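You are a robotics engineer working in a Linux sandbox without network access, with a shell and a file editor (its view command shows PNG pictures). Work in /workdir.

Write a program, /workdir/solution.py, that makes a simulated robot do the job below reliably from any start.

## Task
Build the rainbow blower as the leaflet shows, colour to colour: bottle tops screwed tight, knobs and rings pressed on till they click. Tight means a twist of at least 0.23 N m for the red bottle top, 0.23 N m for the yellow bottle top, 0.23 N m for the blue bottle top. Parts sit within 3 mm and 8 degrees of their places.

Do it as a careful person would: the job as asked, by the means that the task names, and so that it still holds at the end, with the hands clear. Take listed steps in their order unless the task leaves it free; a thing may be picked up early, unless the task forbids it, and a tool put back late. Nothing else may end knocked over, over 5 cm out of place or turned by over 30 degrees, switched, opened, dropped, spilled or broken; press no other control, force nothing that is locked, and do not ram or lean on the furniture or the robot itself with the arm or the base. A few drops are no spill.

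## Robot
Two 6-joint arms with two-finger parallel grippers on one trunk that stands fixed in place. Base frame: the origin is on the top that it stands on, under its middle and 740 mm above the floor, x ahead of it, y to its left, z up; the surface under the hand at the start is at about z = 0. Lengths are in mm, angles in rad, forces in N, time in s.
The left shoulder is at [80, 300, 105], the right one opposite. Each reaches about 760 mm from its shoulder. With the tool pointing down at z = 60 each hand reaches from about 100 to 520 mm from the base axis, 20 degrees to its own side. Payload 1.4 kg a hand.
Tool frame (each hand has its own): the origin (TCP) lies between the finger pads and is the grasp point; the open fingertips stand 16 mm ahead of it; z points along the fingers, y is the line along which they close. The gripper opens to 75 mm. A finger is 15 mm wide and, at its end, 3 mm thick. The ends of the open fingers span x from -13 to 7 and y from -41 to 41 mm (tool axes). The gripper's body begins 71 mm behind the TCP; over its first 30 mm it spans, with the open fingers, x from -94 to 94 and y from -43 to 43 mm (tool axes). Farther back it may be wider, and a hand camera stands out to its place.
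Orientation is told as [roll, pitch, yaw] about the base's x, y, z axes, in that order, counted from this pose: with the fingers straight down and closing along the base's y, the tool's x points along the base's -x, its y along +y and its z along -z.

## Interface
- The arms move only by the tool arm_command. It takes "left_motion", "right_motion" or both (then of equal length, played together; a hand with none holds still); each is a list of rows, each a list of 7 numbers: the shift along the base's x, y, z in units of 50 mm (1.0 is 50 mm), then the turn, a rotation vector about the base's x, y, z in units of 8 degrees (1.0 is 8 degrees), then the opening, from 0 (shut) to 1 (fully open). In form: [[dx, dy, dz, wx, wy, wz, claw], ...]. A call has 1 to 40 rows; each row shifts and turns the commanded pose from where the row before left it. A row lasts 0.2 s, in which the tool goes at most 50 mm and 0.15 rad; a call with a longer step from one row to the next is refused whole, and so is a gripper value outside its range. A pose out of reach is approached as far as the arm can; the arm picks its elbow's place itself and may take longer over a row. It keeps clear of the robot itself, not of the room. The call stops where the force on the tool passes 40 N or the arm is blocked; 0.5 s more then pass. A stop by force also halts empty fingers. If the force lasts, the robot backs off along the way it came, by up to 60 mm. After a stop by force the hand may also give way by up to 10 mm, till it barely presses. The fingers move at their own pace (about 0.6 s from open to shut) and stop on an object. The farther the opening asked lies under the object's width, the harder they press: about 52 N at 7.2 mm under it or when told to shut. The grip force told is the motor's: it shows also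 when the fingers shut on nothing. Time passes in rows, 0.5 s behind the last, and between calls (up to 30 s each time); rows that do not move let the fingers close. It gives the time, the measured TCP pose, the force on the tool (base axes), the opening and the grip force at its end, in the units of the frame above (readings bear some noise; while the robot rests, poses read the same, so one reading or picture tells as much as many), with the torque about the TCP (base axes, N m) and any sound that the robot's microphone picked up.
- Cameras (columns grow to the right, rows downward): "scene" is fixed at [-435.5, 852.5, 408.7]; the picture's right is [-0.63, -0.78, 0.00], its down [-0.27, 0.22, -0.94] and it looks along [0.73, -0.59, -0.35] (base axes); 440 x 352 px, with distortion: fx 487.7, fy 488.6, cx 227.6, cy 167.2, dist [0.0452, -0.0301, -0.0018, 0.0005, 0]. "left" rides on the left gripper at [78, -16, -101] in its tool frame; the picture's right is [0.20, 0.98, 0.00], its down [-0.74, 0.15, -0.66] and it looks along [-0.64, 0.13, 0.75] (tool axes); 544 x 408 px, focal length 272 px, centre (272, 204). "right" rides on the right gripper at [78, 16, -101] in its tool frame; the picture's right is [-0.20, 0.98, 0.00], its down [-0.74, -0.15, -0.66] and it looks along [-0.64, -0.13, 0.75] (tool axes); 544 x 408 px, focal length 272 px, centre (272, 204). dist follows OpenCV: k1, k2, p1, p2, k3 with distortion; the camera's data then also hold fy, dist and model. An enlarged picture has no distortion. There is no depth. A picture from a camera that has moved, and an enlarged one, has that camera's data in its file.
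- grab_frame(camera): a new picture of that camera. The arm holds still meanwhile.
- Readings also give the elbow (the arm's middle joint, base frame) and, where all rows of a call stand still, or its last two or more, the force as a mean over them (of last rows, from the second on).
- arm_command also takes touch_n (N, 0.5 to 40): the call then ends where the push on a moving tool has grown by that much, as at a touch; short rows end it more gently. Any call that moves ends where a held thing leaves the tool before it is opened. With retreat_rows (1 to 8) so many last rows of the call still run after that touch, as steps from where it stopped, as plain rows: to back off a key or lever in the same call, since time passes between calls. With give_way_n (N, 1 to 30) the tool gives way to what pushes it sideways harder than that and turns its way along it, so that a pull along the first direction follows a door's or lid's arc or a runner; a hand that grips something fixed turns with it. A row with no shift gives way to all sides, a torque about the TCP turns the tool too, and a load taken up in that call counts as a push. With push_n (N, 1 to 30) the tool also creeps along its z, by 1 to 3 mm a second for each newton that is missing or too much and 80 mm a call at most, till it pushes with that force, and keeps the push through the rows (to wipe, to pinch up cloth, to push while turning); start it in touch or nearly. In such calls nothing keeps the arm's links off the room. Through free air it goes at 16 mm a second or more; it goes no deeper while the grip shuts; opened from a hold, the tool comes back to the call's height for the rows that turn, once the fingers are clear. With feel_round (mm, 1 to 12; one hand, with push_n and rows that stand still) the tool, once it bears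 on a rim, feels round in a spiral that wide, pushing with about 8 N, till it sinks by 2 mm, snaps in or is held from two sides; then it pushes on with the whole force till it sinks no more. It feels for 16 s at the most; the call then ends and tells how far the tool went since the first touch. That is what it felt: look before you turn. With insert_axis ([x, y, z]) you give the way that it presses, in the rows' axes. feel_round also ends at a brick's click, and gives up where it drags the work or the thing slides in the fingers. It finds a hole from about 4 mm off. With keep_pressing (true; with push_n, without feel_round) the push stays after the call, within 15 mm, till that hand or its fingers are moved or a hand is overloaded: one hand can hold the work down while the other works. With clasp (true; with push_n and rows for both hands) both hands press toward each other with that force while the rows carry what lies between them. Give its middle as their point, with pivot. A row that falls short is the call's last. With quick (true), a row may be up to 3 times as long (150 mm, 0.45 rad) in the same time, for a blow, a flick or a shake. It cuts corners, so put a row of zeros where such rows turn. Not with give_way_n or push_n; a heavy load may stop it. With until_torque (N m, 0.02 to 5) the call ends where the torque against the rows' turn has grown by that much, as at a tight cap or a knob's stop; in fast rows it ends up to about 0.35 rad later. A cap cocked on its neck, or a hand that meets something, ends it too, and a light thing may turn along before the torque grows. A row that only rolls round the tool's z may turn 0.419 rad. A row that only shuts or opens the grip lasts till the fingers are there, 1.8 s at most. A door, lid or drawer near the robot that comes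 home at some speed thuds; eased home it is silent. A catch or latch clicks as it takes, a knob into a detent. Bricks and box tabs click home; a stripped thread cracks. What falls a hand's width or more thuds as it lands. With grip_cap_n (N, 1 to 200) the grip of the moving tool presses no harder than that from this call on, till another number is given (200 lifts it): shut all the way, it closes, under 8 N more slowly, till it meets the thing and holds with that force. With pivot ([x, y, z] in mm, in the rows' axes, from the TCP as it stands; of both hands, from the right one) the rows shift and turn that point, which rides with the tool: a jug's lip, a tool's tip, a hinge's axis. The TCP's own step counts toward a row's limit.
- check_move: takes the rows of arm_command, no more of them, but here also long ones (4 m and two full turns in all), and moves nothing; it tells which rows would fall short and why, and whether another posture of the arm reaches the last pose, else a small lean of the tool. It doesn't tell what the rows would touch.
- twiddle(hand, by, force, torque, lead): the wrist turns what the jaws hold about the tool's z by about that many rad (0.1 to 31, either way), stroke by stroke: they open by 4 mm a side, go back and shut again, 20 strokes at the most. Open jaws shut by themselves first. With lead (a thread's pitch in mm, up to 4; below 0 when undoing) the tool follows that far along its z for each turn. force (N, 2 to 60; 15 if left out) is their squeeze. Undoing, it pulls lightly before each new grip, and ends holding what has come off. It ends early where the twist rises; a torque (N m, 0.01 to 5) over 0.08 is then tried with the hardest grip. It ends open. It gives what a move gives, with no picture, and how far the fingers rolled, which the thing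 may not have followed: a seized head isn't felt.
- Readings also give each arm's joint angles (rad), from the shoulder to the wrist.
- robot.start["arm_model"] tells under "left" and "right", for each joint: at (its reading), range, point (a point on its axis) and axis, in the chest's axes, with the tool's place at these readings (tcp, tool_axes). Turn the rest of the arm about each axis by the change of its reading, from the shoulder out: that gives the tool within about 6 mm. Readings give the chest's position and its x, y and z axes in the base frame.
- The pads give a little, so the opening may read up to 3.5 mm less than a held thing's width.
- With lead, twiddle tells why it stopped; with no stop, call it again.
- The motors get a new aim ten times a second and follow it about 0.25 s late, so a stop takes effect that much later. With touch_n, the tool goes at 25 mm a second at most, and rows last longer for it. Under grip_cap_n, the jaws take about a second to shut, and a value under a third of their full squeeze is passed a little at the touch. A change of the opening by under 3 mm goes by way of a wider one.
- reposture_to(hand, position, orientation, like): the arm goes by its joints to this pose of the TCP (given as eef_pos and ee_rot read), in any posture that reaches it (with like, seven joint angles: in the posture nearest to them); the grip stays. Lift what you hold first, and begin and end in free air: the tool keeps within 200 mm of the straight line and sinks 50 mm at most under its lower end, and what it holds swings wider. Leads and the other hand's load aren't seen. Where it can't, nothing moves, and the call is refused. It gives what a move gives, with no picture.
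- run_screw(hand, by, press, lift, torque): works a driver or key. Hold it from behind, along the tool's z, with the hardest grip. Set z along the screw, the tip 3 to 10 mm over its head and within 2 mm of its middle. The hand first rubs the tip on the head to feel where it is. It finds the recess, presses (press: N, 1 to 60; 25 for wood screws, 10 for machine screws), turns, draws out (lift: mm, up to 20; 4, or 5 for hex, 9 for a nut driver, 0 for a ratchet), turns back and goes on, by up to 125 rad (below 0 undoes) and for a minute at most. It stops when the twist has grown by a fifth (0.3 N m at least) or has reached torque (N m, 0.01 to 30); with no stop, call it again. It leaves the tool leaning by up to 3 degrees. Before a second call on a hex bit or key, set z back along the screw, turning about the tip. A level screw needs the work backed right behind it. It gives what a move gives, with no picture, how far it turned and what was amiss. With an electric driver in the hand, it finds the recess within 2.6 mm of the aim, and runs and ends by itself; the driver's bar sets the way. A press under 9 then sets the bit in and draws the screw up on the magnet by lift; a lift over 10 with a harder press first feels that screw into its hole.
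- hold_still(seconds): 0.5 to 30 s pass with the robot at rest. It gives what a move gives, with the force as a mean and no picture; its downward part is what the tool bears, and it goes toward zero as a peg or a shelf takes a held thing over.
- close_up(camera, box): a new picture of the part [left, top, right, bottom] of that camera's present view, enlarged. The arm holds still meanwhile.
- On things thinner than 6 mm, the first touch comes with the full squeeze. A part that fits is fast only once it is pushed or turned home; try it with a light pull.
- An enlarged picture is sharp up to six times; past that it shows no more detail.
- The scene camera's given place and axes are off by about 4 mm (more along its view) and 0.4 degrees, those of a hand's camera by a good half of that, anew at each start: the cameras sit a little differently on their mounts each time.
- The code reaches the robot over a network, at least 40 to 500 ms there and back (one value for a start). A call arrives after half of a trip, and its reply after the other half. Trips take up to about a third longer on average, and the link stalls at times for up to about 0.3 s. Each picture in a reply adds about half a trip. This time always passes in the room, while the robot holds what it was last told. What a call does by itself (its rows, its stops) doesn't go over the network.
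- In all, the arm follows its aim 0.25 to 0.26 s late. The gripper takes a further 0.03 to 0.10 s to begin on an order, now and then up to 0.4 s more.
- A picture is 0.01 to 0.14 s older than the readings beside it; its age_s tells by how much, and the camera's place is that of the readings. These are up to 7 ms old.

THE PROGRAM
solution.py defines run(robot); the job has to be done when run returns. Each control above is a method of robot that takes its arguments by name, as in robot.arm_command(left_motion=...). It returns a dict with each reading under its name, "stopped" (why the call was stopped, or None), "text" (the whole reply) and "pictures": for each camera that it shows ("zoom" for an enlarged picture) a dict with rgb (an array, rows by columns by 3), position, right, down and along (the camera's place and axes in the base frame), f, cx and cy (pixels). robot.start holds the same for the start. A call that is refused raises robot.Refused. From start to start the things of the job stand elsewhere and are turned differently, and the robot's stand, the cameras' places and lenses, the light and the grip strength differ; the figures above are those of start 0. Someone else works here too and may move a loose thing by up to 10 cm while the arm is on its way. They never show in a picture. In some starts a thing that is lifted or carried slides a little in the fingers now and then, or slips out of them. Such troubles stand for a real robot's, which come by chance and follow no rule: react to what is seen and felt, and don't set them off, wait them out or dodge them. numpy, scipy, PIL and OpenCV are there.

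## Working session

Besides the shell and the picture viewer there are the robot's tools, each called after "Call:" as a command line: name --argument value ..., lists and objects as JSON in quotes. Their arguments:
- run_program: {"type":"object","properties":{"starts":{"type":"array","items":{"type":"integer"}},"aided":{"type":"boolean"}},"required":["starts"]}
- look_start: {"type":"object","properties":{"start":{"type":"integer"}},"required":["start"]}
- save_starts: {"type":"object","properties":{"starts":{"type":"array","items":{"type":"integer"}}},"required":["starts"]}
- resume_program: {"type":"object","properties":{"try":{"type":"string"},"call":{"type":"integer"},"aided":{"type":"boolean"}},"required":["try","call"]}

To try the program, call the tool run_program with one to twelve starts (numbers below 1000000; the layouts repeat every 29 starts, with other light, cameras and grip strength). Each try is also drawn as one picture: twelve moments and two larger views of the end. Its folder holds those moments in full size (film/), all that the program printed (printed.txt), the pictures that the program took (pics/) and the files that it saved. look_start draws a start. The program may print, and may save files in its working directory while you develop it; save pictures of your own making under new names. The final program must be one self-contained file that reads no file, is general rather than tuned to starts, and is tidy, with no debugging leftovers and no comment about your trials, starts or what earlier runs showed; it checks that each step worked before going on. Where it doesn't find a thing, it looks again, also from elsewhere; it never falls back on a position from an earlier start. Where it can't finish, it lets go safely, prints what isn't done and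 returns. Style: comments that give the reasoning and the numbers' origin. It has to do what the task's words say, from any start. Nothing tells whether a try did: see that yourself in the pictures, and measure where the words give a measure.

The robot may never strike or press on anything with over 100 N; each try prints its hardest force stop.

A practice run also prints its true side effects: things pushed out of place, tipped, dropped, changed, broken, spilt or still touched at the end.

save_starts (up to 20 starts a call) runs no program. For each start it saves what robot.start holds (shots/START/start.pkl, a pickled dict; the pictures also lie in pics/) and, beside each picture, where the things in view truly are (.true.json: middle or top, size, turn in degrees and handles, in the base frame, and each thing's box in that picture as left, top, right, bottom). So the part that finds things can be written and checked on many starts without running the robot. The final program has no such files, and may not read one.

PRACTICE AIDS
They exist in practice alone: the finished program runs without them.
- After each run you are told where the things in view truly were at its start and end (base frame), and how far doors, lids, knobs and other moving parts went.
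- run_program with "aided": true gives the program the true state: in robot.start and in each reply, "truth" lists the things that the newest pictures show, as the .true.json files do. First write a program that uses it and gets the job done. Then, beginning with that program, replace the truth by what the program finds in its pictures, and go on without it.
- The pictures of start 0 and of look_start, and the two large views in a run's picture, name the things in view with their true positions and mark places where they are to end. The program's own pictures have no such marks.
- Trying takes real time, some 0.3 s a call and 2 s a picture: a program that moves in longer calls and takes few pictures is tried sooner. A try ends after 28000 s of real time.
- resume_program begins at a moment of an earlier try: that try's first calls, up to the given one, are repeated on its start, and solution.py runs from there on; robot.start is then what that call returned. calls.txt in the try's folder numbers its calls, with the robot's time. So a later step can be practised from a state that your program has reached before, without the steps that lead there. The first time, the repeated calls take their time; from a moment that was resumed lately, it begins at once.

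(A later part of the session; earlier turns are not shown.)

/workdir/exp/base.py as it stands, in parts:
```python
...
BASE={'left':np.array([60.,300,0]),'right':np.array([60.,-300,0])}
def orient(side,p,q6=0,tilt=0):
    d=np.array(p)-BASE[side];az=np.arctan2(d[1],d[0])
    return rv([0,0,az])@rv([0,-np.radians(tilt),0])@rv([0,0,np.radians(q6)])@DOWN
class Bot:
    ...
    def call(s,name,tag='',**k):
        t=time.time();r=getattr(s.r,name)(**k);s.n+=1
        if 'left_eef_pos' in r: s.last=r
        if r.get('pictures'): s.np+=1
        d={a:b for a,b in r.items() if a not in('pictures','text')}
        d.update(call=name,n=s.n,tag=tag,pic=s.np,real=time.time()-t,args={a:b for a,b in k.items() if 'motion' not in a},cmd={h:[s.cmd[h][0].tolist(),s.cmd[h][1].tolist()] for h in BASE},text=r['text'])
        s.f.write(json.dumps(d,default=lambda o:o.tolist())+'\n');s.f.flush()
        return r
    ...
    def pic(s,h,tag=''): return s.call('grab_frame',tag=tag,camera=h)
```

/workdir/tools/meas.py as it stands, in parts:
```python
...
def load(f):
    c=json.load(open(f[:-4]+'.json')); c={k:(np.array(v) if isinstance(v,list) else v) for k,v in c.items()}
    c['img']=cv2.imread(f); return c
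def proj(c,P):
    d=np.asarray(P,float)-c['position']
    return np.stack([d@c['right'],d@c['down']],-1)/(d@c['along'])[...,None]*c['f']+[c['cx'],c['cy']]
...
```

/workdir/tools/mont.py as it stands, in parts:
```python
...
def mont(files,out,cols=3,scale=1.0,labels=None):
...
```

View /workdir/view/a.png

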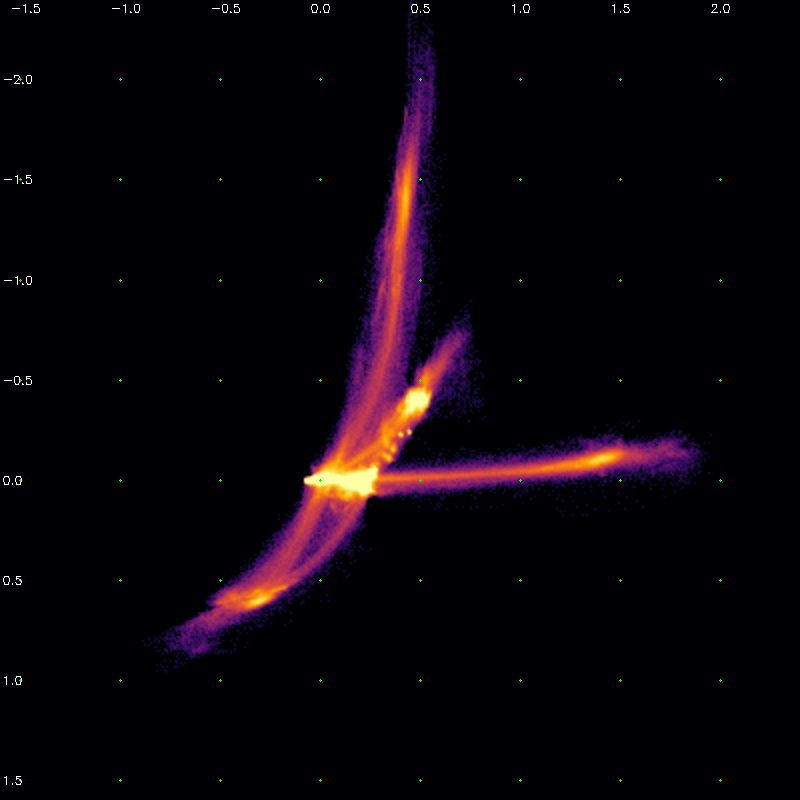

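```bash
cd /workdir; mkdir -p src; cat > exp/vis0.py <<'E'
import numpy as np, cv2
from scipy.spatial.transform import Rotation as Rot
def rv(v): return Rot.from_rotvec(v).as_matrix()
def lg(R): return Rot.from_matrix(R).as_rotvec()
def unit(v):
    v=np.asarray(v,float);return v/np.linalg.norm(v,axis=-1,keepdims=True)
class View:
    def __init__(s,pic,cast=(1,1,1)):
        s.rgb=pic['rgb'].astype(np.float32)/np.float32(cast)
        s.eye=np.array(pic['position'],float)
        u,_,vt=np.linalg.svd(np.array([pic['right'],pic['down'],pic['along']],float));s.axes=u@vt
        s.f=pic['f'];s.c=np.array([pic['cx']-.5,pic['cy']-.5]);s.size=np.array(s.rgb.shape[1::-1])
        s.hidden=None
    def project(s,P):
        d=(P-s.eye)@s.axes.T
        return d[...,:2]/np.maximum(d[...,2:],1)*s.f+s.c
    def rays(s,uv):
        uv=np.asarray(uv,float)
        return np.concatenate([(uv-s.c)/s.f,np.ones(uv.shape[:-1]+(1,))],-1)@s.axes
    def sample(s,uv):
        uv=uv.astype(np.float32)
        return cv2.remap(s.rgb,uv[...,0],uv[...,1],cv2.INTER_LINEAR,borderMode=cv2.BORDER_REPLICATE)
def strength(rgb,colour):
    l=np.log(rgb+6);a=l[...,0]-l[...,1];b=l[...,2]-l[...,1]
    if colour=='red': return a+np.minimum(b,0)-.35
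    if colour=='yellow': return -b-1.6*np.maximum(a,0)-.3
    if colour=='blue': return b-.2
def hits(tubes,eye,d):
    """depth at which rays meet each tube (x,y,rin,rout,z0,z1), inf where they miss"""
    x,y,ri,ro,z0,z1=np.array([t[:6] for t in tubes],float).T[:,:,None]
    dz=np.where(abs(d[:,2])<1e-9,1e-9,d[:,2])
    ta,tb=(z0-eye[2])/dz,(z1-eye[2])/dz;ta,tb=np.minimum(ta,tb),np.maximum(ta,tb)
    ex,ey=eye[0]-x,eye[1]-y;A=d[:,0]**2+d[:,1]**2+1e-12
    tm=-(ex*d[:,0]+ey*d[:,1])/A;m2=ex**2+ey**2-tm**2*A
    ho=np.sqrt(np.maximum(ro**2-m2,0)/A);hi=np.sqrt(np.maximum(ri**2-m2,0)/A)
    t=np.maximum(ta,tm-ho);t=np.where(abs(t-tm)<hi,tm+hi,t)
    return np.where((ho>0)&(t<=np.minimum(tb,tm+ho))&(t>0),t,np.inf)
def outline(view,tubes,R,t,gap=3.):
    """points on the outline of each colour"""
    eye=(view.eye-t)@R;P=[];T=[];K=[]
    for k,(x,y,ri,ro,z0,z1,col) in enumerate(tubes):
        if col is None: continue
        px=view.f/np.linalg.norm(eye-[x,y,z0])
        for r in (ri,ro):
            if r<=0: continue
            n=int(np.clip(2*np.pi*r*px/gap,24,120));a=np.arange(n)*2*np.pi/n
            for z in ((z0,z1) if z1-z0>.3 else (z1,)):
                P.append(np.c_[x+r*np.cos(a),y+r*np.sin(a),np.full(n,z)]);T.append(np.c_[-np.sin(a),np.cos(a),0*a]);K+=[k]*n
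        h=np.hypot(eye[0]-x,eye[1]-y)
        if h>ro and z1-z0>3:
            n=int(np.clip((z1-z0)*px*.6/gap,2,20));z=z0+(np.arange(n)+.5)/n*(z1-z0)
            for sg in(-1,1):
                a=np.arctan2(eye[1]-y,eye[0]-x)+sg*np.arccos(ro/h)
                P.append(np.c_[np.full(n,x+ro*np.cos(a)),np.full(n,y+ro*np.sin(a)),z]);T.append(np.tile([0,0,1.],(n,1)));K+=[k]*n
    P,T,K=np.vstack(P),np.vstack(T),np.array(K);W=P@R.T+t
    uv=view.project(W);tg=unit(view.project(W+.05*T@R.T)-uv+1e-9);nm=tg[:,::-1]*[1,-1]
    depth=(W-view.eye)@view.axes[2]
    names=np.array([str(q[6]) for q in tubes]+['']);col=names[K]
    def seen(off):
        H=hits(tubes,eye,view.rays(uv+off*nm)@R);D=H.min(0)
        return names[np.where(np.isfinite(D),H.argmin(0),-1)],D
    (c1,d1),(c2,d2)=seen(.6),seen(-.6)
    flip=c1==col;nm[flip]*=-1
    ok=(flip!=(c2==col))&(np.where(flip,d2,d1)>depth-1)&(depth>20)&((uv>3)&(uv<view.size-4)).all(1)
    (c1,d1),(c2,d2)=seen(2.5),seen(-2.)
    ok&=(c1!=col)&(c2==col)&(d1>depth-3)
    return P[ok],nm[ok],col[ok],K[ok]
def edges(view,uv,nm,col,reach):
    s=np.arange(-reach-3,reach+3.01,.5);prof=view.sample(uv[:,None]+s[:,None]*nm[:,None])
    S=np.zeros(prof.shape[:2],np.float32)
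    for c in set(col): S[col==c]=strength(prof[col==c],c)
    cross=(S[:,:-1]>0)&(S[:,1:]<=0)&(abs(s[:-1])<=reach)
    i=np.where(cross,abs(s[:-1]),1e9).argmin(1);ok=cross.any(1);off=s[i]+.25
    w=np.arange(-2.5,2.51,.25)
    for _ in range(2):
        p=view.sample(uv[:,None]+(off[:,None]+w)[...,None]*nm[:,None])
        p=p-p.mean(-1,keepdims=True)*.85
        cin,cout=p[:,:3].mean(1),p[:,-3:].mean(1);d=cin-cout
        fr=((p-cout[:,None])*d[:,None]).sum(-1)/((d*d).sum(-1)[:,None]+1e-6)
        off=off+np.clip((np.clip(fr,0,1)[:,2:-2].mean(1)-.5)*4.25,-1.2,1.2)
    return off,ok
def fit(views,tubes,R,t,sig=(30,30,30,.1,.1,.1),reach=(25,15,8,4,3,2)):
    R0,t0=R.copy(),np.array(t,float);t=t0.copy();Wp=np.diag(1/np.array(sig,float)**2)
    for rc in reach:
        data=[];tot=0
        for v in views:
            P,nm,col,K=outline(v,tubes,R,t)
            if not len(P): continue
            uv=v.project(P@R.T+t);off,ok=edges(v,uv,nm,col,rc);tot+=len(P)
            data.append((v,P[ok],nm[ok],(uv+off[:,None]*nm)[ok],K[ok]))
        for it in range(4):
            H=Wp.copy();g=Wp@np.r_[t0-t,lg(R0@R.T)];res=[]
            for v,P,nm,e,K in data:
                A=P@R.T;d=(A+t-v.eye)@v.axes.T;r=((e-v.project(A+t))*nm).sum(1)
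                Jt=(np.c_[nm,-(nm*d[:,:2]).sum(1)/d[:,2]]*(v.f/d[:,2:]))@v.axes
                J=np.c_[Jt,np.cross(A,Jt)];sc=max(rc/(2+it*1.5),.4);w=1/(1+(r/sc)**2)**2/(sc*2)**2
                H+=J.T@(J*w[:,None]);g+=J.T@(w*r);res.append(r)
            x=np.linalg.solve(H,g);t=t+x[:3];R=rv(x[3:])@R
    res=np.concatenate(res) if res else np.zeros(0)
    return R,t,dict(good=int((abs(res)<.8).sum()),tot=tot,rms=float(np.median(abs(res))*1.48) if len(res) else 9,cov=np.linalg.inv(H),data=data)
COL=('red','yellow','blue')
def boxmodel(top=30.,pitch=95.,row=58.,ri=14.25,ro=18.2,pi=13.5,po=17.,h=46.):
    T=[]
    for i,c in enumerate(COL):
        x=(i-1)*pitch
        T+=[(x,0,ri,ro,top,h,c),(x,-row,pi,po,top,top+.2,c),(x,-row,0,4,top,top+12,None)]
    return T
def draw(view,tubes,R,t,k=2):
    im=cv2.resize(np.uint8(np.clip(view.rgb[...,::-1],0,255)),None,fx=k,fy=k,interpolation=cv2.INTER_CUBIC)
    P=outline(view,tubes,R,t)[0]
    for u in view.project(P@R.T+t): cv2.circle(im,tuple(np.int32((u+.5)*k)),1,(0,255,0),-1)
    return im
def loadpic(f):
    import json
    c=json.load(open(f[:-4]+'.json'));c['rgb']=cv2.imread(f)[...,::-1];return c
E
cat > /tmp/f.py <<'E'
import sys,glob,json,pickle;sys.path[:0]=['exp','tools']
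from vis0 import *;from mont import mont
np.set_printoptions(precision=2,suppress=True,linewidth=200)
F=sorted(glob.glob('runs/007_start6/pics/*_left.png'))[1:]
L=[json.loads(l) for l in open('runs/007_start6/log.jsonl')][::2]
Rb=rv([0,0,np.radians(-88)]);tb=np.array([326,100,0])+Rb@[-10,22,0]
T=boxmodel();ims=[];out=[]
for f,l in zip(F,L):
    v=View(loadpic(f),(1.01,1,.93))
    R,t,i=fit([v],T,Rb,tb,reach=(25,20,15,8,4,3,2,2))
    # true camera = D * read camera
    D=Rb@R.T;p=np.array(l['left_eef_pos']);dp=D@(p-t)+tb-p
    out.append((f,R,t,i['good']/i['tot']))
    if len(out)<45:print(l['tag'],np.array(l['left_joint angles'])[[0,1,3,4,5,6]],i['good'],i['tot'],round(i['rms'],2),'rot',np.degrees(lg(D)),'dTCP',dp)
    ims.append(draw(v,T,R,t,1))
pickle.dump(out,open('/tmp/fit.pkl','wb'))
mont(ims[:6],'view/a.png',3)
E
python3 /tmp/f.py
```

```text
 [0.49 0.35 1.41 1.4  1.56 0.  ] 336 445 0.42 rot [ 2.66 -0.07  0.86] dTCP [ 2.45  4.   -0.22]
 [0.4  0.3  1.47 1.38 1.57 0.77] 236 330 0.51 rot [ 2.33 -0.12  0.43] dTCP [ 0.85  4.65 -1.28]
 [ 0.58  0.3   1.47  1.38  1.57 -0.77] 269 416 0.47 rot [ 2.39 -1.37  0.98] dTCP [0.2  5.55 0.91]
 [ 0.49  0.03  1.78  1.    1.56 -0.01] 228 354 0.54 rot [2.68 1.01 1.27] dTCP [ 1.41  3.92 -2.04]
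 [0.35 0.16 1.63 1.34 1.58 1.51] 239 295 0.48 rot [ 3.25 -1.42  0.66] dTCP [-2.22  4.51 -2.09]
 [0.58 0.43 1.42 1.28 1.57 0.01] 310 468 0.52 rot [3.17 0.02 1.17] dTCP [3.5  5.29 0.6 ]
 [0.5  0.4  1.49 1.26 1.57 0.78] 301 477 0.59 rot [ 2.59 -0.12  0.55] dTCP [ 2.42  4.7  -1.19]
 [ 0.68  0.41  1.49  1.26  1.57 -0.78] 209 361 0.61 rot [ 2.71 -1.88  0.84] dTCP [1.73 4.88 1.45]
 [ 0.59  0.13  1.84  0.84  1.56 -0.01] 260 447 0.55 rot [2.92 0.67 1.34] dTCP [ 1.43  4.57 -2.26]
 [ 0.69  0.27  1.7   1.17  1.57 -0.  ] 354 524 0.4 rot [2.72 0.28 0.99] dTCP [ 5.21  5.66 -0.35]
 [0.59 0.24 1.75 1.16 1.57 0.76] 358 521 0.39 rot [ 2.97 -1.04  0.65] dTCP [ 2.94  5.06 -1.71]
 [ 0.79  0.24  1.75  1.17  1.57 -0.77] 251 382 0.44 rot [ 2.95 -0.58  1.  ] dTCP [4.96 5.62 0.49]
 [ 0.7  -0.04  2.04  0.8   1.56 -0.01] 331 462 0.46 rot [ 2.56 -1.07  1.29] dTCP [ 1.87  5.23 -2.63]
 [ 0.34  0.29  1.51  1.34  1.56 -0.01] 283 362 0.51 rot [2.4  1.01 0.49] dTCP [ 2.42  2.78 -0.54]
 [0.24 0.25 1.57 1.32 1.57 0.76] 193 242 0.46 rot [ 1.93 -0.89  0.33] dTCP [-2.1   3.99 -0.46]
 [ 0.43  0.25  1.57  1.33  1.57 -0.77] 249 419 0.44 rot [ 2.45 -1.18  0.95] dTCP [-1.16  4.28  1.61]
 [ 0.34 -0.02  1.87  0.95  1.56 -0.01] 142 252 0.84 rot [2.48 1.99 0.99] dTCP [ 1.16  2.88 -1.26]
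 [0.19 0.12 1.72 1.3  1.58 1.5 ] 147 180 0.4 rot [ 2.4  -0.99  0.66] dTCP [-3.12  4.64 -1.21]
 [0.8  0.65 1.01 1.47 1.57 0.  ] 210 286 0.42 rot [ 3.14 -0.91  1.2 ] dTCP [ 4.67  5.75 -0.58]
 [0.73 0.61 1.11 1.44 1.57 0.78] 328 453 0.38 rot [ 2.87 -0.84  0.62] dTCP [ 3.12  4.93 -2.44]
 [ 0.88  0.6   1.12  1.44  1.57 -0.79] 165 216 0.48 rot [ 2.34 -2.83  1.06] dTCP [2.28 6.55 0.  ]
 [ 0.81  0.3   1.55  0.95  1.57 -0.01] 197 286 0.46 rot [3.14 0.85 0.93] dTCP [ 3.73  5.21 -3.23]
 [0.7  0.45 1.34 1.35 1.58 1.53] 275 429 0.46 rot [ 3.17 -1.72  0.81] dTCP [ 1.79  5.94 -3.42]
 [0.52 0.56 1.13 1.45 1.57 0.  ] 222 316 0.59 rot [ 3.24 -0.33  1.  ] dTCP [0.65 2.47 0.99]
 [0.43 0.51 1.22 1.42 1.57 0.77] 218 281 0.49 rot [ 2.21 -0.25  0.38] dTCP [ 0.54  4.63 -0.69]
 [ 0.59  0.52  1.22  1.43  1.57 -0.79] 206 305 0.51 rot [ 2.71 -1.78  1.05] dTCP [-0.56  4.95  2.37]
 [ 0.52  0.22  1.61  0.97  1.56 -0.02] 157 219 0.72 rot [3.33 2.35 1.48] dTCP [ 2.03  2.89 -2.08]
 [0.4  0.36 1.42 1.36 1.58 1.52] 242 321 0.47 rot [ 3.02 -1.48  0.61] dTCP [-1.95  4.42 -0.65]
 [ 0.56  0.37  1.5   1.28  1.57 -0.  ] 325 494 0.48 rot [ 2.92 -0.52  1.03] dTCP [2.88 5.27 0.2 ]
step0 1 [ 0.56  0.37  1.5   1.28  1.57 -0.  ] 328 493 0.46 rot [ 2.87 -0.59  1.01] dTCP [2.85 5.26 0.26]
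step0 1 [ 0.56  0.37  1.5   1.28  1.57 -0.01] 321 493 0.46 rot [ 2.88 -0.49  0.96] dTCP [2.83 5.01 0.19]
step0 1 [ 0.56  0.37  1.5   1.29  1.57 -0.01] 323 491 0.45 rot [ 2.8  -0.81  0.91] dTCP [2.46 4.66 0.28]
step0 2 [ 0.56  0.37  1.49  1.29  1.57 -0.01] 316 484 0.47 rot [ 2.83 -0.73  0.83] dTCP [2.31 4.18 0.47]
step0 2 [ 0.56  0.37  1.48  1.29  1.57 -0.02] 324 479 0.5 rot [ 2.94 -0.19  0.81] dTCP [2.48 3.72 0.64]
step0 -1 [ 0.56  0.37  1.48  1.29  1.57 -0.02] 319 479 0.49 rot [ 2.92 -0.32  0.83] dTCP [2.37 3.91 0.66]
step0 -1 [ 0.56  0.37  1.48  1.29  1.57 -0.02] 321 479 0.5 rot [ 2.89 -0.48  0.81] dTCP [2.17 3.93 0.62]
step0 -1 [ 0.56  0.37  1.48  1.29  1.57 -0.02] 319 479 0.48 rot [ 2.91 -0.36  0.85] dTCP [2.43 4.19 0.51]
step0 -2 [ 0.56  0.37  1.49  1.29  1.57 -0.02] 318 482 0.43 rot [ 2.86 -0.6   0.88] dTCP [2.56 4.45 0.27]
step0 -2 [ 0.56  0.36  1.51  1.28  1.57 -0.01] 321 490 0.43 rot [ 2.82 -0.66  0.93] dTCP [2.69 5.06 0.01]
step0 -2 [ 0.56  0.36  1.52  1.28  1.57 -0.01] 320 488 0.43 rot [ 2.84 -0.61  0.99] dTCP [2.77 5.58 0.29]
step0 -2 [ 0.56  0.35  1.52  1.28  1.57 -0.01] 328 490 0.44 rot [ 2.8  -0.75  0.98] dTCP [2.96 5.19 0.18]
step0 4 [ 0.56  0.36  1.52  1.28  1.57 -0.01] 324 490 0.4 rot [ 2.82 -0.71  0.83] dTCP [2.46 4.25 0.18]
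step1 1 [ 0.56  0.36  1.52  1.28  1.57 -0.01] 325 488 0.41 rot [ 2.83 -0.77  0.84] dTCP [2.18 4.39 0.27]
step1 1 [ 0.56  0.35  1.52  1.28  1.57 -0.01] 333 488 0.43 rot [ 2.84 -0.77  0.76] dTCP [1.85 3.91 0.33]
```

```bash
cd /workdir; cat > /tmp/g.py <<'E'
import sys,glob,json,pickle;sys.path[:0]=['exp','tools']
from vis0 import *;from mont import mont
from scipy.optimize import least_squares
np.set_printoptions(precision=2,suppress=True,linewidth=200)
out=[o for o in pickle.load(open('/tmp/fit.pkl','rb'))[:29]]
V=[View(loadpic(o[0]),(1.01,1,.93)) for o in out];poses=[(o[1],o[2]) for o in out]
g=dict(top=30.,row=58.,ri=14.25,ro=18.2,pi=13.5,po=17.)
for rep in range(4):
    T=boxmodel(**g);D=[]
    for k,v in enumerate(V):
        R,t,i=fit([v],T,*poses[k],reach=(3,2));poses[k]=(R,t);D.append(i['data'][0])
    # linear model: nuisance poses projected out
    A=[];B=[]
    for (v,P,nm,e,K),(R,t) in zip(D,poses):
        cen=np.array([T[k][:2] for k in K]);rad=P[:,:2]-cen;r=np.linalg.norm(rad,axis=1);u=np.c_[rad/r[:,None],0*r]
        sock=K%3==0;inner=r<np.where(sock,16.5,15.3);hi=P[:,2]>45.9;lo=P[:,2]<g['top']+.3
        W=P@R.T;d=(W+t-v.eye)@v.axes.T;res=((e-v.project(W+t))*nm).sum(1)
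        Jt=(np.c_[nm,-(nm*d[:,:2]).sum(1)/d[:,2]]*(v.f/d[:,2:]))@v.axes;Jm=Jt@R;Jr=(Jm*u).sum(1)
        xy=(e-v.c)/v.f;r2=(xy**2).sum(1);rn=(xy*nm).sum(1)*v.f
        G=np.c_[Jm[:,2]*lo*sock,Jm[:,2]*~sock,-Jm[:,1]*~sock,Jr*(sock&inner&hi),Jr*(sock&inner&lo),Jr*(sock&~inner&hi),Jr*(sock&~inner&~hi),Jr*(~sock&inner),Jr*(~sock&~inner),np.ones(len(r)),rn,rn*r2,nm]
        w=1/(1+(res/.6)**2);J=np.c_[Jt,np.cross(W,Jt)]*w[:,None];Pj=lambda X:X-J@np.linalg.lstsq(J,X,rcond=None)[0]
        A.append(Pj(G*w[:,None]));B.append(Pj(res*w))
    A=np.vstack(A);B=np.concatenate(B);x=np.linalg.lstsq(A,B,rcond=None)[0];sd=np.sqrt(np.diag(np.linalg.inv(A.T@A)))*B.std()
    print({k:round(v,2) for k,v in g.items()},round(B.std(),3))
    print('  ',', '.join(f'{n} {a:.3f}±{s:.3f}' for n,a,s in zip('socklo paintz row ri_hi ri_lo ro_hi ro_lo pi po bias f k1 cx cy'.split(),x,sd)))
    g['top']+=(x[0]+x[1])/2;g['row']+=x[2];g['ri']+=(x[3]+x[4])/2;g['ro']+=(x[5]+x[6])/2;g['pi']+=x[7];g['po']+=x[8]
cv2.imwrite('view/a.png',draw(V[9],T,*poses[9],3)[:700])
E
python3 /tmp/g.py
```

```text
{'top': 30.0, 'row': 58.0, 'ri': 14.25, 'ro': 18.2, 'pi': 13.5, 'po': 17.0} 0.207
   socklo 2.285±0.039, paintz 1.998±0.039, row 0.719±0.013, ri_hi 0.042±0.013, ri_lo -0.118±0.016, ro_hi 0.033±0.011, ro_lo -0.018±0.010, pi -0.045±0.009, po -0.052±0.010, bias 0.150±0.015, f 0.002±0.001, k1 0.000±0.000, cx -0.211±0.063, cy 0.698±0.194
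{'top': np.float64(32.14), 'row': np.float64(58.72), 'ri': np.float64(14.21), 'ro': np.float64(18.21), 'pi': np.float64(13.46), 'po': np.float64(16.95)} 0.16
   socklo 0.391±0.013, paintz 0.391±0.021, row 0.184±0.006, ri_hi 0.076±0.008, ri_lo -0.082±0.008, ro_hi 0.050±0.007, ro_lo -0.001±0.006, pi -0.026±0.006, po 0.015±0.006, bias 0.115±0.009, f 0.005±0.000, k1 0.001±0.000, cx -0.115±0.037, cy 0.968±0.112
{'top': np.float64(32.53), 'row': np.float64(58.9), 'ri': np.float64(14.21), 'ro': np.float64(18.23), 'pi': np.float64(13.43), 'po': np.float64(16.96)} 0.145
   socklo 0.152±0.012, paintz 0.160±0.019, row 0.033±0.005, ri_hi 0.105±0.007, ri_lo -0.085±0.008, ro_hi 0.044±0.006, ro_lo -0.020±0.005, pi 0.006±0.005, po -0.004±0.005, bias 0.125±0.008, f 0.006±0.000, k1 0.001±0.000, cx -0.110±0.032, cy 1.117±0.101
{'top': np.float64(32.69), 'row': np.float64(58.94), 'ri': np.float64(14.22), 'ro': np.float64(18.24), 'pi': np.float64(13.44), 'po': np.float64(16.96)} 0.144
   socklo 0.097±0.013, paintz 0.108±0.018, row 0.005±0.005, ri_hi 0.101±0.007, ri_lo -0.094±0.008, ro_hi 0.046±0.006, ro_lo -0.029±0.005, pi 0.002±0.005, po -0.004±0.005, bias 0.129±0.008, f 0.006±0.000, k1 0.001±0.000, cx -0.106±0.032, cy 1.194±0.102
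```

View /workdir/view/a.png

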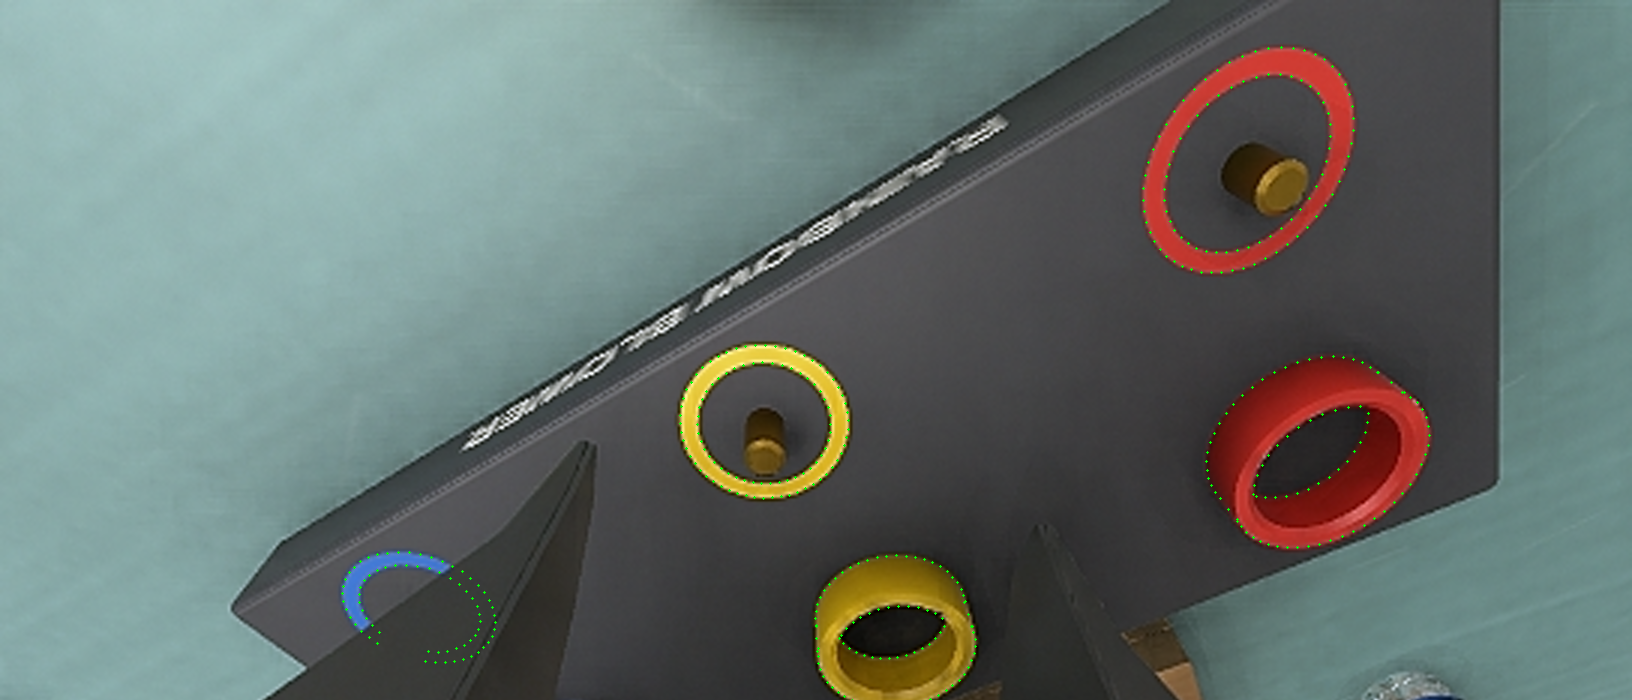

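```bash
cd /workdir; sed -i 's/def boxmodel(.*/def boxmodel(top=32.,pitch=95.,row=59.,ri=14.2,ro=18.28,pi=13.42,po=17.03,h=45.5):/' exp/vis0.py; python3 /tmp/f.py | cut -c1-120 | sed -n '1,13p;29,44p'
```

```text
 [0.49 0.35 1.41 1.4  1.56 0.  ] 436 445 0.14 rot [2.6  0.39 0.83] dTCP [2.3  4.04 1.26]
 [0.4  0.3  1.47 1.38 1.57 0.77] 326 330 0.16 rot [2.74 0.46 0.62] dTCP [ 1.06  4.   -0.03]
 [ 0.58  0.3   1.47  1.38  1.57 -0.77] 350 421 0.2 rot [2.83 0.17 1.04] dTCP [2.12 5.18 2.43]
 [ 0.49  0.03  1.78  1.    1.56 -0.01] 359 361 0.18 rot [2.35 0.95 1.27] dTCP [ 0.47  4.25 -0.89]
 [0.35 0.16 1.63 1.34 1.58 1.51] 293 298 0.19 rot [2.83 0.5  0.64] dTCP [ 0.4   4.77 -0.76]
 [0.58 0.43 1.42 1.28 1.57 0.01] 433 468 0.15 rot [2.81 0.2  1.01] dTCP [2.97 5.38 1.65]
 [0.5  0.4  1.49 1.26 1.57 0.78] 460 482 0.18 rot [2.84 0.32 0.68] dTCP [ 2.04  4.74 -0.24]
 [ 0.68  0.41  1.49  1.26  1.57 -0.78] 297 365 0.16 rot [ 2.97 -0.06  0.97] dTCP [2.9  5.22 2.44]
 [ 0.59  0.13  1.84  0.84  1.56 -0.01] 407 455 0.18 rot [2.49 0.64 1.26] dTCP [ 0.71  4.62 -1.13]
 [ 0.69  0.27  1.7   1.17  1.57 -0.  ] 449 528 0.15 rot [ 2.73 -0.23  1.01] dTCP [3.84 5.63 1.64]
 [0.59 0.24 1.75 1.16 1.57 0.76] 447 531 0.14 rot [ 2.93 -0.05  0.64] dTCP [2.76 5.06 0.2 ]
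 [ 0.79  0.24  1.75  1.17  1.57 -0.77] 353 387 0.17 rot [ 2.8  -0.32  1.01] dTCP [4.22 5.7  2.39]
 [ 0.7  -0.04  2.04  0.8   1.56 -0.01] 431 474 0.19 rot [2.55 0.25 1.27] dTCP [ 2.06  5.2  -0.82]
 [ 0.56  0.37  1.5   1.28  1.57 -0.  ] 447 498 0.15 rot [2.79 0.17 0.97] dTCP [2.79 5.38 1.46]
step0 1 [ 0.56  0.37  1.5   1.28  1.57 -0.  ] 447 498 0.16 rot [2.77 0.16 0.95] dTCP [2.83 5.33 1.5 ]
step0 1 [ 0.56  0.37  1.5   1.28  1.57 -0.01] 446 498 0.15 rot [2.76 0.15 0.91] dTCP [2.67 5.12 1.51]
step0 1 [ 0.56  0.37  1.5   1.29  1.57 -0.01] 445 494 0.16 rot [2.72 0.1  0.86] dTCP [2.62 4.73 1.46]
step0 2 [ 0.56  0.37  1.49  1.29  1.57 -0.01] 443 488 0.16 rot [2.75 0.12 0.78] dTCP [2.42 4.25 1.67]
step0 2 [ 0.56  0.37  1.48  1.29  1.57 -0.02] 438 483 0.15 rot [2.71 0.12 0.72] dTCP [2.04 3.79 1.83]
step0 -1 [ 0.56  0.37  1.48  1.29  1.57 -0.02] 435 483 0.17 rot [2.72 0.14 0.74] dTCP [2.12 3.96 1.77]
step0 -1 [ 0.56  0.37  1.48  1.29  1.57 -0.02] 437 483 0.16 rot [2.74 0.15 0.74] dTCP [2.09 3.99 1.76]
step0 -1 [ 0.56  0.37  1.48  1.29  1.57 -0.02] 437 483 0.16 rot [2.74 0.14 0.78] dTCP [2.18 4.28 1.74]
step0 -2 [ 0.56  0.37  1.49  1.29  1.57 -0.02] 443 489 0.15 rot [2.77 0.18 0.83] dTCP [2.59 4.54 1.52]
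step0 -2 [ 0.56  0.36  1.51  1.28  1.57 -0.01] 446 493 0.14 rot [2.73 0.12 0.89] dTCP [2.67 5.13 1.3 ]
step0 -2 [ 0.56  0.36  1.52  1.28  1.57 -0.01] 443 493 0.15 rot [2.75 0.17 0.93] dTCP [2.78 5.63 1.53]
step0 -2 [ 0.56  0.35  1.52  1.28  1.57 -0.01] 442 494 0.16 rot [2.73 0.14 0.93] dTCP [3.09 5.27 1.44]
step0 4 [ 0.56  0.36  1.52  1.28  1.57 -0.01] 442 493 0.14 rot [2.74 0.14 0.79] dTCP [2.52 4.33 1.46]
step1 1 [ 0.56  0.36  1.52  1.28  1.57 -0.01] 440 492 0.15 rot [2.75 0.17 0.78] dTCP [2.36 4.47 1.48]
step1 1 [ 0.56  0.35  1.52  1.28  1.57 -0.01] 441 492 0.16 rot [2.76 0.18 0.7 ] dTCP [2.06 3.98 1.5 ]
```

```bash
cd /workdir; cat > exp/kin0.py <<'E'
import numpy as np
from vis0 import rv,lg
class Chain:
    def __init__(s,m):
        k=[0,1,3,4,5,6];s.at=np.array(m['at'])[k];s.pt=np.array(m['point'])[k]+[0,0,105];s.ax=np.array(m['axis'])[k];s.ax/=np.linalg.norm(s.ax,axis=1)[:,None]
        s.p=np.array(m['tcp'])+[0,0,105];u,_,v=np.linalg.svd(np.array(m['tool_axes']).T);s.R=u@v
    def fk(s,q):
        R=np.eye(3);t=np.zeros(3);A=[];P=[]
        for i in range(6):
            A.append(R@s.ax[i]);P.append(R@s.pt[i]+t)
            Q=rv(s.ax[i]*(q[i]-s.at[i]));t=t+R@(s.pt[i]-Q@s.pt[i]);R=R@Q
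        return R@s.p+t,R@s.R,np.array(A),np.array(P)
    def grav(s,q):
        p,R,A,P=s.fk(q)
        com=[(P[1]+P[2])/2,(P[2]+P[3])/2,(P[3]+P[4])/2,P[5],p+R@[-44,0,-85]];m=[1.2,1.0,.45,.4,.7]
        tau=np.zeros(6)
        for j in range(1,6):
            for k in range(j-1,5): tau[j]+=A[j]@np.cross(com[k]-P[j],[0,0,-9.81*m[k]])/1000
        return tau
E
cat > /tmp/k.py <<'E'
import sys,glob,json,pickle;sys.path[:0]=['exp','tools']
from vis0 import *;from kin0 import *
from scipy.optimize import least_squares
np.set_printoptions(precision=2,suppress=True,linewidth=200)
out=pickle.load(open('/tmp/fit.pkl','rb'));L=[json.loads(l) for l in open('runs/007_start6/log.jsonl')][::2]
st=pickle.load(open('shots/6/start.pkl','rb'));ch=Chain(st['arm_model']['left'])
Q=np.array([l['left_joint angles'] for l in L])[:,[0,1,3,4,5,6]]
E=[];obs=[]
for q,l,o in zip(Q,L,out):
    p,R,A,P=ch.fk(q);Rr=Rot.from_euler('xyz',l['left_ee_rot']).as_matrix()@np.diag([-1,1,-1.]);pr=np.array(l['left_eef_pos'])
    E.append(np.r_[p-pr,np.degrees(lg(R@Rr.T))]);obs.append((pr,Rr,o[1],o[2],A,P,ch.grav(q)))
print('fk vs reading',np.mean(E,0),np.std(E,0))
sg=np.sign(np.diff(np.vstack([ch.at,Q]),axis=0))
def res(x,n,flex,back):
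    r=[];Rb=rv([0,0,x[2]]);tb=np.array([x[0],x[1],0])
    for k,(p,R,Ro,to,A,P,tau) in enumerate(obs[:n]):
        d=x[3:9]+flex*x[15:21]*tau+back*x[21:27]*sg[k]
        w=d@A+R@x[12:15];dp=d@np.cross(A,p-P)+R@x[9:12]
        D=Rb@Ro.T;r.append(np.r_[(D@(p-to)+tb-p-dp)/.4,(lg(D)-w)/.002])
    return np.r_[np.concatenate(r),x[3:9]/.04,x[9:12]/2.5,x[12:15]/.005,x[15:21]/.02,x[21:27]/.005,(x[0]-347.6)/.5,(x[1]-110.8)/.5]
for flex,back in((0,0),(1,0),(1,1)):
    s=least_squares(res,np.r_[348,111,np.radians(-88),np.zeros(24)],args=(29,flex,back));x=s.x;r=s.fun[:29*6].reshape(-1,6)
    print('rms',r.std(0)[:3]*.4,np.degrees(r.std(0)[3:]*.002),'box',x[:2],np.degrees(x[2]));print('  off',np.degrees(x[3:9]),'mount',x[9:12],np.degrees(x[12:15]),'flex',np.degrees(x[15:21]),'back',np.degrees(x[21:]))
print(np.array([o[6] for o in obs[:5]]))
E
python3 /tmp/k.py
```

```text
fk vs reading [ 0.07 -0.05 -0.02  0.    0.   -0.  ] [0.22 0.22 0.23 0.04 0.06 0.06]
rms [0.58 0.68 0.33] [0.12 0.13 0.19] box [344.18 113.11] -87.87814099194857
  off [ 0.22  0.6  -0.25  1.46  2.34  1.11] mount [ 0.08  0.49 -2.52] [ 0.17 -0.09  0.  ] flex [0. 0. 0. 0. 0. 0.] back [0. 0. 0. 0. 0. 0.]
rms [0.51 0.69 0.25] [0.11 0.07 0.19] box [344.02 113.16] -87.84805801161181
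  off [ 0.22  0.31 -1.93  1.97  2.32  1.14] mount [-0.01  0.5   0.11] [ 0.15 -0.11  0.  ] flex [ 0.    0.02  0.23  0.32 -0.7   0.01] back [0. 0. 0. 0. 0. 0.]
rms [0.26 0.48 0.22] [0.11 0.07 0.05] box [344.62 112.77] -87.9058364089833
  off [ 0.18  0.37 -2.09  1.85  2.32  1.08] mount [-0.8   0.36 -0.45] [ 0.13 -0.1  -0.01] flex [ 0.    0.02  0.27  0.27 -0.2   0.  ] back [-0.17 -0.01  0.02  0.02  0.02 -0.02]
[[ 0.    7.95  5.12  0.06  0.    0.  ]
 [ 0.    7.53  5.14  0.08  0.    0.  ]
 [ 0.    7.55  5.14  0.07  0.    0.  ]
 [ 0.    5.92  5.71  0.64  0.01 -0.  ]
 [ 0.    6.48  5.17  0.1  -0.01 -0.  ]]
```

```bash
cd /workdir; cat >> exp/kin0.py <<'E'
    def jac(s,q):
        p,R,A,P=s.fk(q);return p,R,np.vstack([np.cross(A,p-P).T,A.T])
    def ik(s,p,R,q):
        q=np.array(q,float)
        for _ in range(30):
            a,B,J=s.jac(q);e=np.r_[p-a,lg(R@B.T)];d=np.linalg.solve(J,e);q+=d*min(1,.3/abs(d).max())
            if abs(d).max()<1e-6:break
        return q
E
cat > /tmp/k2.py <<'E'
import sys,glob,json,pickle;sys.path[:0]=['exp','tools']
from vis0 import *;from kin0 import *
np.set_printoptions(precision=1,suppress=True,linewidth=200)
L=[json.loads(l) for l in open('runs/007_start6/log.jsonl')][::2]
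st=pickle.load(open('shots/6/start.pkl','rb'));ch=Chain(st['arm_model']['left']);qp=ch.at
for k,l in enumerate(L):
    q=np.array(l['left_joint angles'])[[0,1,3,4,5,6]];p,R=map(np.array,l['cmd']['left']);qc=ch.ik(p,R,q)
    if k<48:print(f"{l['tag']:9s}",'dcmd',' '.join(f'{v:6.0f}' for v in (qc-qp)*1000),' err',' '.join(f'{v:5.0f}' for v in(q-qc)*1000))
    qp=qc
E
python3 /tmp/k2.py
```

```text
          dcmd    484    -94     85     -5      6     -9  err     0     5     9     3    -7     3
          dcmd    -97    -57     76    -19     -0    776  err     3     7    -2     1    -2    -8
          dcmd    194      0     -0      0      0  -1551  err    -6     9    -5     4    -2     5
          dcmd    -97   -273    315   -391      0    776  err     0     9    -8     8   -11    -9
          dcmd   -139    153   -165    362     -0   1519  err     1    -9     6    -7     7   -11
          dcmd    235    279   -209    -70      0  -1519  err    -3   -18    12    -2     0     7
          dcmd    -91    -57     82    -25     -0    782  err     6     9     0     1     0    -5
          dcmd    181      0     -0      0      0  -1564  err    -4    15    -9     9    -2     4
          dcmd    -91   -270    340   -419      0    782  err     5     4     5    -1    -9    -5
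          dcmd    102    158   -150    340     -0      0  err    -2    -9    12    -9    -5    -3
          dcmd   -103    -53     67    -14     -0    770  err     4     8    -5     0    -4   -11
          dcmd    206      0     -0      0      0  -1540  err    -2     8    -1     2    -4     2
          dcmd   -103   -266    291   -374      0    770  err     8     3    -4     6    -7    -9
          dcmd   -358    340   -545    553     -0     -0  err     5   -12    12    -3    -7    -9
          dcmd   -100    -55     71    -16     -0    772  err     4     4     2    -5    -2    -8
          dcmd    200      0     -0      0      0  -1545  err    -3     6     2    -2    -4     2
          dcmd   -100   -270    300   -378      0    772  err     7     5    -1     4    -7    -9
          dcmd   -143    152   -158    355     -0   1515  err     3   -10     9    -8     5   -11
          dcmd    615    540   -717    177      0  -1515  err    -3   -15    23   -14    -2     2
          dcmd    -81    -74    121    -46     -0    792  err     3    15    -2    -1    -2   -15
          dcmd    161      0     -1      0      0  -1584  err    -1    10     5    -1    -2     0
          dcmd    -81   -302    435   -482      0    792  err     8     8     1     1    -4    -9
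          dcmd   -113    161   -220    408     -0   1545  err     6    -6    10   -11     7   -11
          dcmd   -178    110   -207     96      0  -1545  err     8    -8    10    -8     2    -0
          dcmd    -85    -67    103    -36     -0    788  err     8    15    -3    -0     0   -15
          dcmd    170      0     -0      0      0  -1575  err    -2    19    -8     6     0     3
          dcmd    -85   -290    392   -451      0    788  err     5    12    -4     1    -7   -17
          dcmd   -120    157   -201    393     -0   1538  err     4    -5     7    -8     5   -21
          dcmd    169    -11     94    -83      0  -1538  err     0    18    -7     4     0    -3
step0 1   dcmd     -1      3     -5      1      0     -1  err    -0    14    -3     3     0    -2
step0 1   dcmd     -1      3     -5      1      0     -1  err     1    11     2     2     0    -2
step0 1   dcmd     -1      3     -5      1      0     -1  err     2     8     5     1     0    -3
step0 2   dcmd     -3      7     -9      3      0     -3  err     2     1     6    -1     0    -3
step0 2   dcmd     -3      7     -9      3      0     -3  err     3    -4     6    -2     0    -6
step0 -1  dcmd      1     -3      5     -1     -0      1  err     4    -1     2    -1     0    -7
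step0 -1  dcmd      1     -3      5     -1     -0      1  err     0     3    -3     1     0    -9
step0 -1  dcmd      1     -3      5     -1     -0      1  err     1     6    -8     2     0   -10
step0 -2  dcmd      3     -7      9     -3     -0      3  err     0    11   -10     5     0   -13
step0 -2  dcmd      3     -7      9     -2     -0      3  err    -2    13    -0    -2     0   -14
step0 -2  dcmd      3     -7      9     -2     -0      3  err    -5    12    -0    -3     0   -17
step0 -2  dcmd      3     -7      9     -2     -0      3  err    -4    15    -6    -0     0   -18
step0 4   dcmd     -6     13    -18      5      0     -6  err    -2     4    10    -5     0   -14
step1 1   dcmd     -2     -2      3     -1      0     -2  err     0     6     7    -4     0   -12
step1 1   dcmd     -2     -2      3     -1      0     -2  err     2     6     4    -4     0    -9
step1 1   dcmd     -2     -2      3     -1      0     -2  err     4     8     1    -3     0    -9
step1 2   dcmd     -5     -4      6     -1      0     -5  err     5    11    -0    -1     0    -7
step1 2   dcmd     -5     -4      6     -1      0     -5  err     3    13    -3    -2     0    -8
step1 -1  dcmd      2      2     -3      1     -0      2  err     0    11    -0    -1     0   -10
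```

```bash
cd /workdir; cat > exp/mk.sh <<'E'
#!/bin/bash
# builds solution.py from the experiment libraries and stdin
cd /workdir; (cat exp/base.py; cat exp/vis0.py; grep -v '^from vis0' exp/kin0.py; cat -; echo; echo "_run=run
def run(robot):
    try: _run(robot)
    finally: print(' '*3000)") > solution.py
E
chmod +x exp/mk.sh; exp/mk.sh <<'E'
def _j(b,ch,Q,tag,claw=1.):
    M={}
    for h in BASE:
        rows=[]
        for q in Q[h]:
            p,R,_,_=ch[h].fk(q);p0,R0=b.cmd[h]
            rows.append([float(x) for x in [*((p-p0)/50),*(np.degrees(lg(R@R0.T))/8),claw]]);b.cmd[h]=(p,R)
        M[h+'_motion']=rows
    return b.call('arm_command',tag=tag,**M)
def run(robot):
    b=Bot(robot);ch={h:Chain(robot.start['arm_model'][h]) for h in BASE}
    for h in BASE: b.pic(h,'open')
    q0={}
    for h in BASE:
        p=BASE[h]+[330,0,150];q0[h]=ch[h].ik(p,orient(h,p,0,15),ch[h].at)
    _j(b,ch,{h:[ch[h].at+(q0[h]-ch[h].at)*k/5 for k in range(1,6)] for h in BASE},'go')
    S=np.array([2,3,3,3,3,4])*1e-3
    for k in list(range(1,16))+list(range(14,-16,-1))+list(range(-14,1)):
        _j(b,ch,{h:[q0[h]+S*k] for h in BASE},'ramp')
    rng=np.random.default_rng(1)
    for rep in range(6):
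        off=rng.normal(size=6)*.03
        _j(b,ch,{h:[q0[h]+off] for h in BASE},'off')
        A=np.array([12,30,25,20,20,35])*1e-3
        n=10
        _j(b,ch,{h:[q0[h]+A*(-1)**(k//2 if rep%2 else k)*(1-k/n) for k in range(n+1)] for h in BASE},'dither')
    for claw in (.7,.32,0):
        _j(b,ch,{h:[q0[h]]*4 for h in BASE},'claw',claw)
        for h in BASE: b.pic(h,f'claw{claw}')
E
```

```text
(no output)
```

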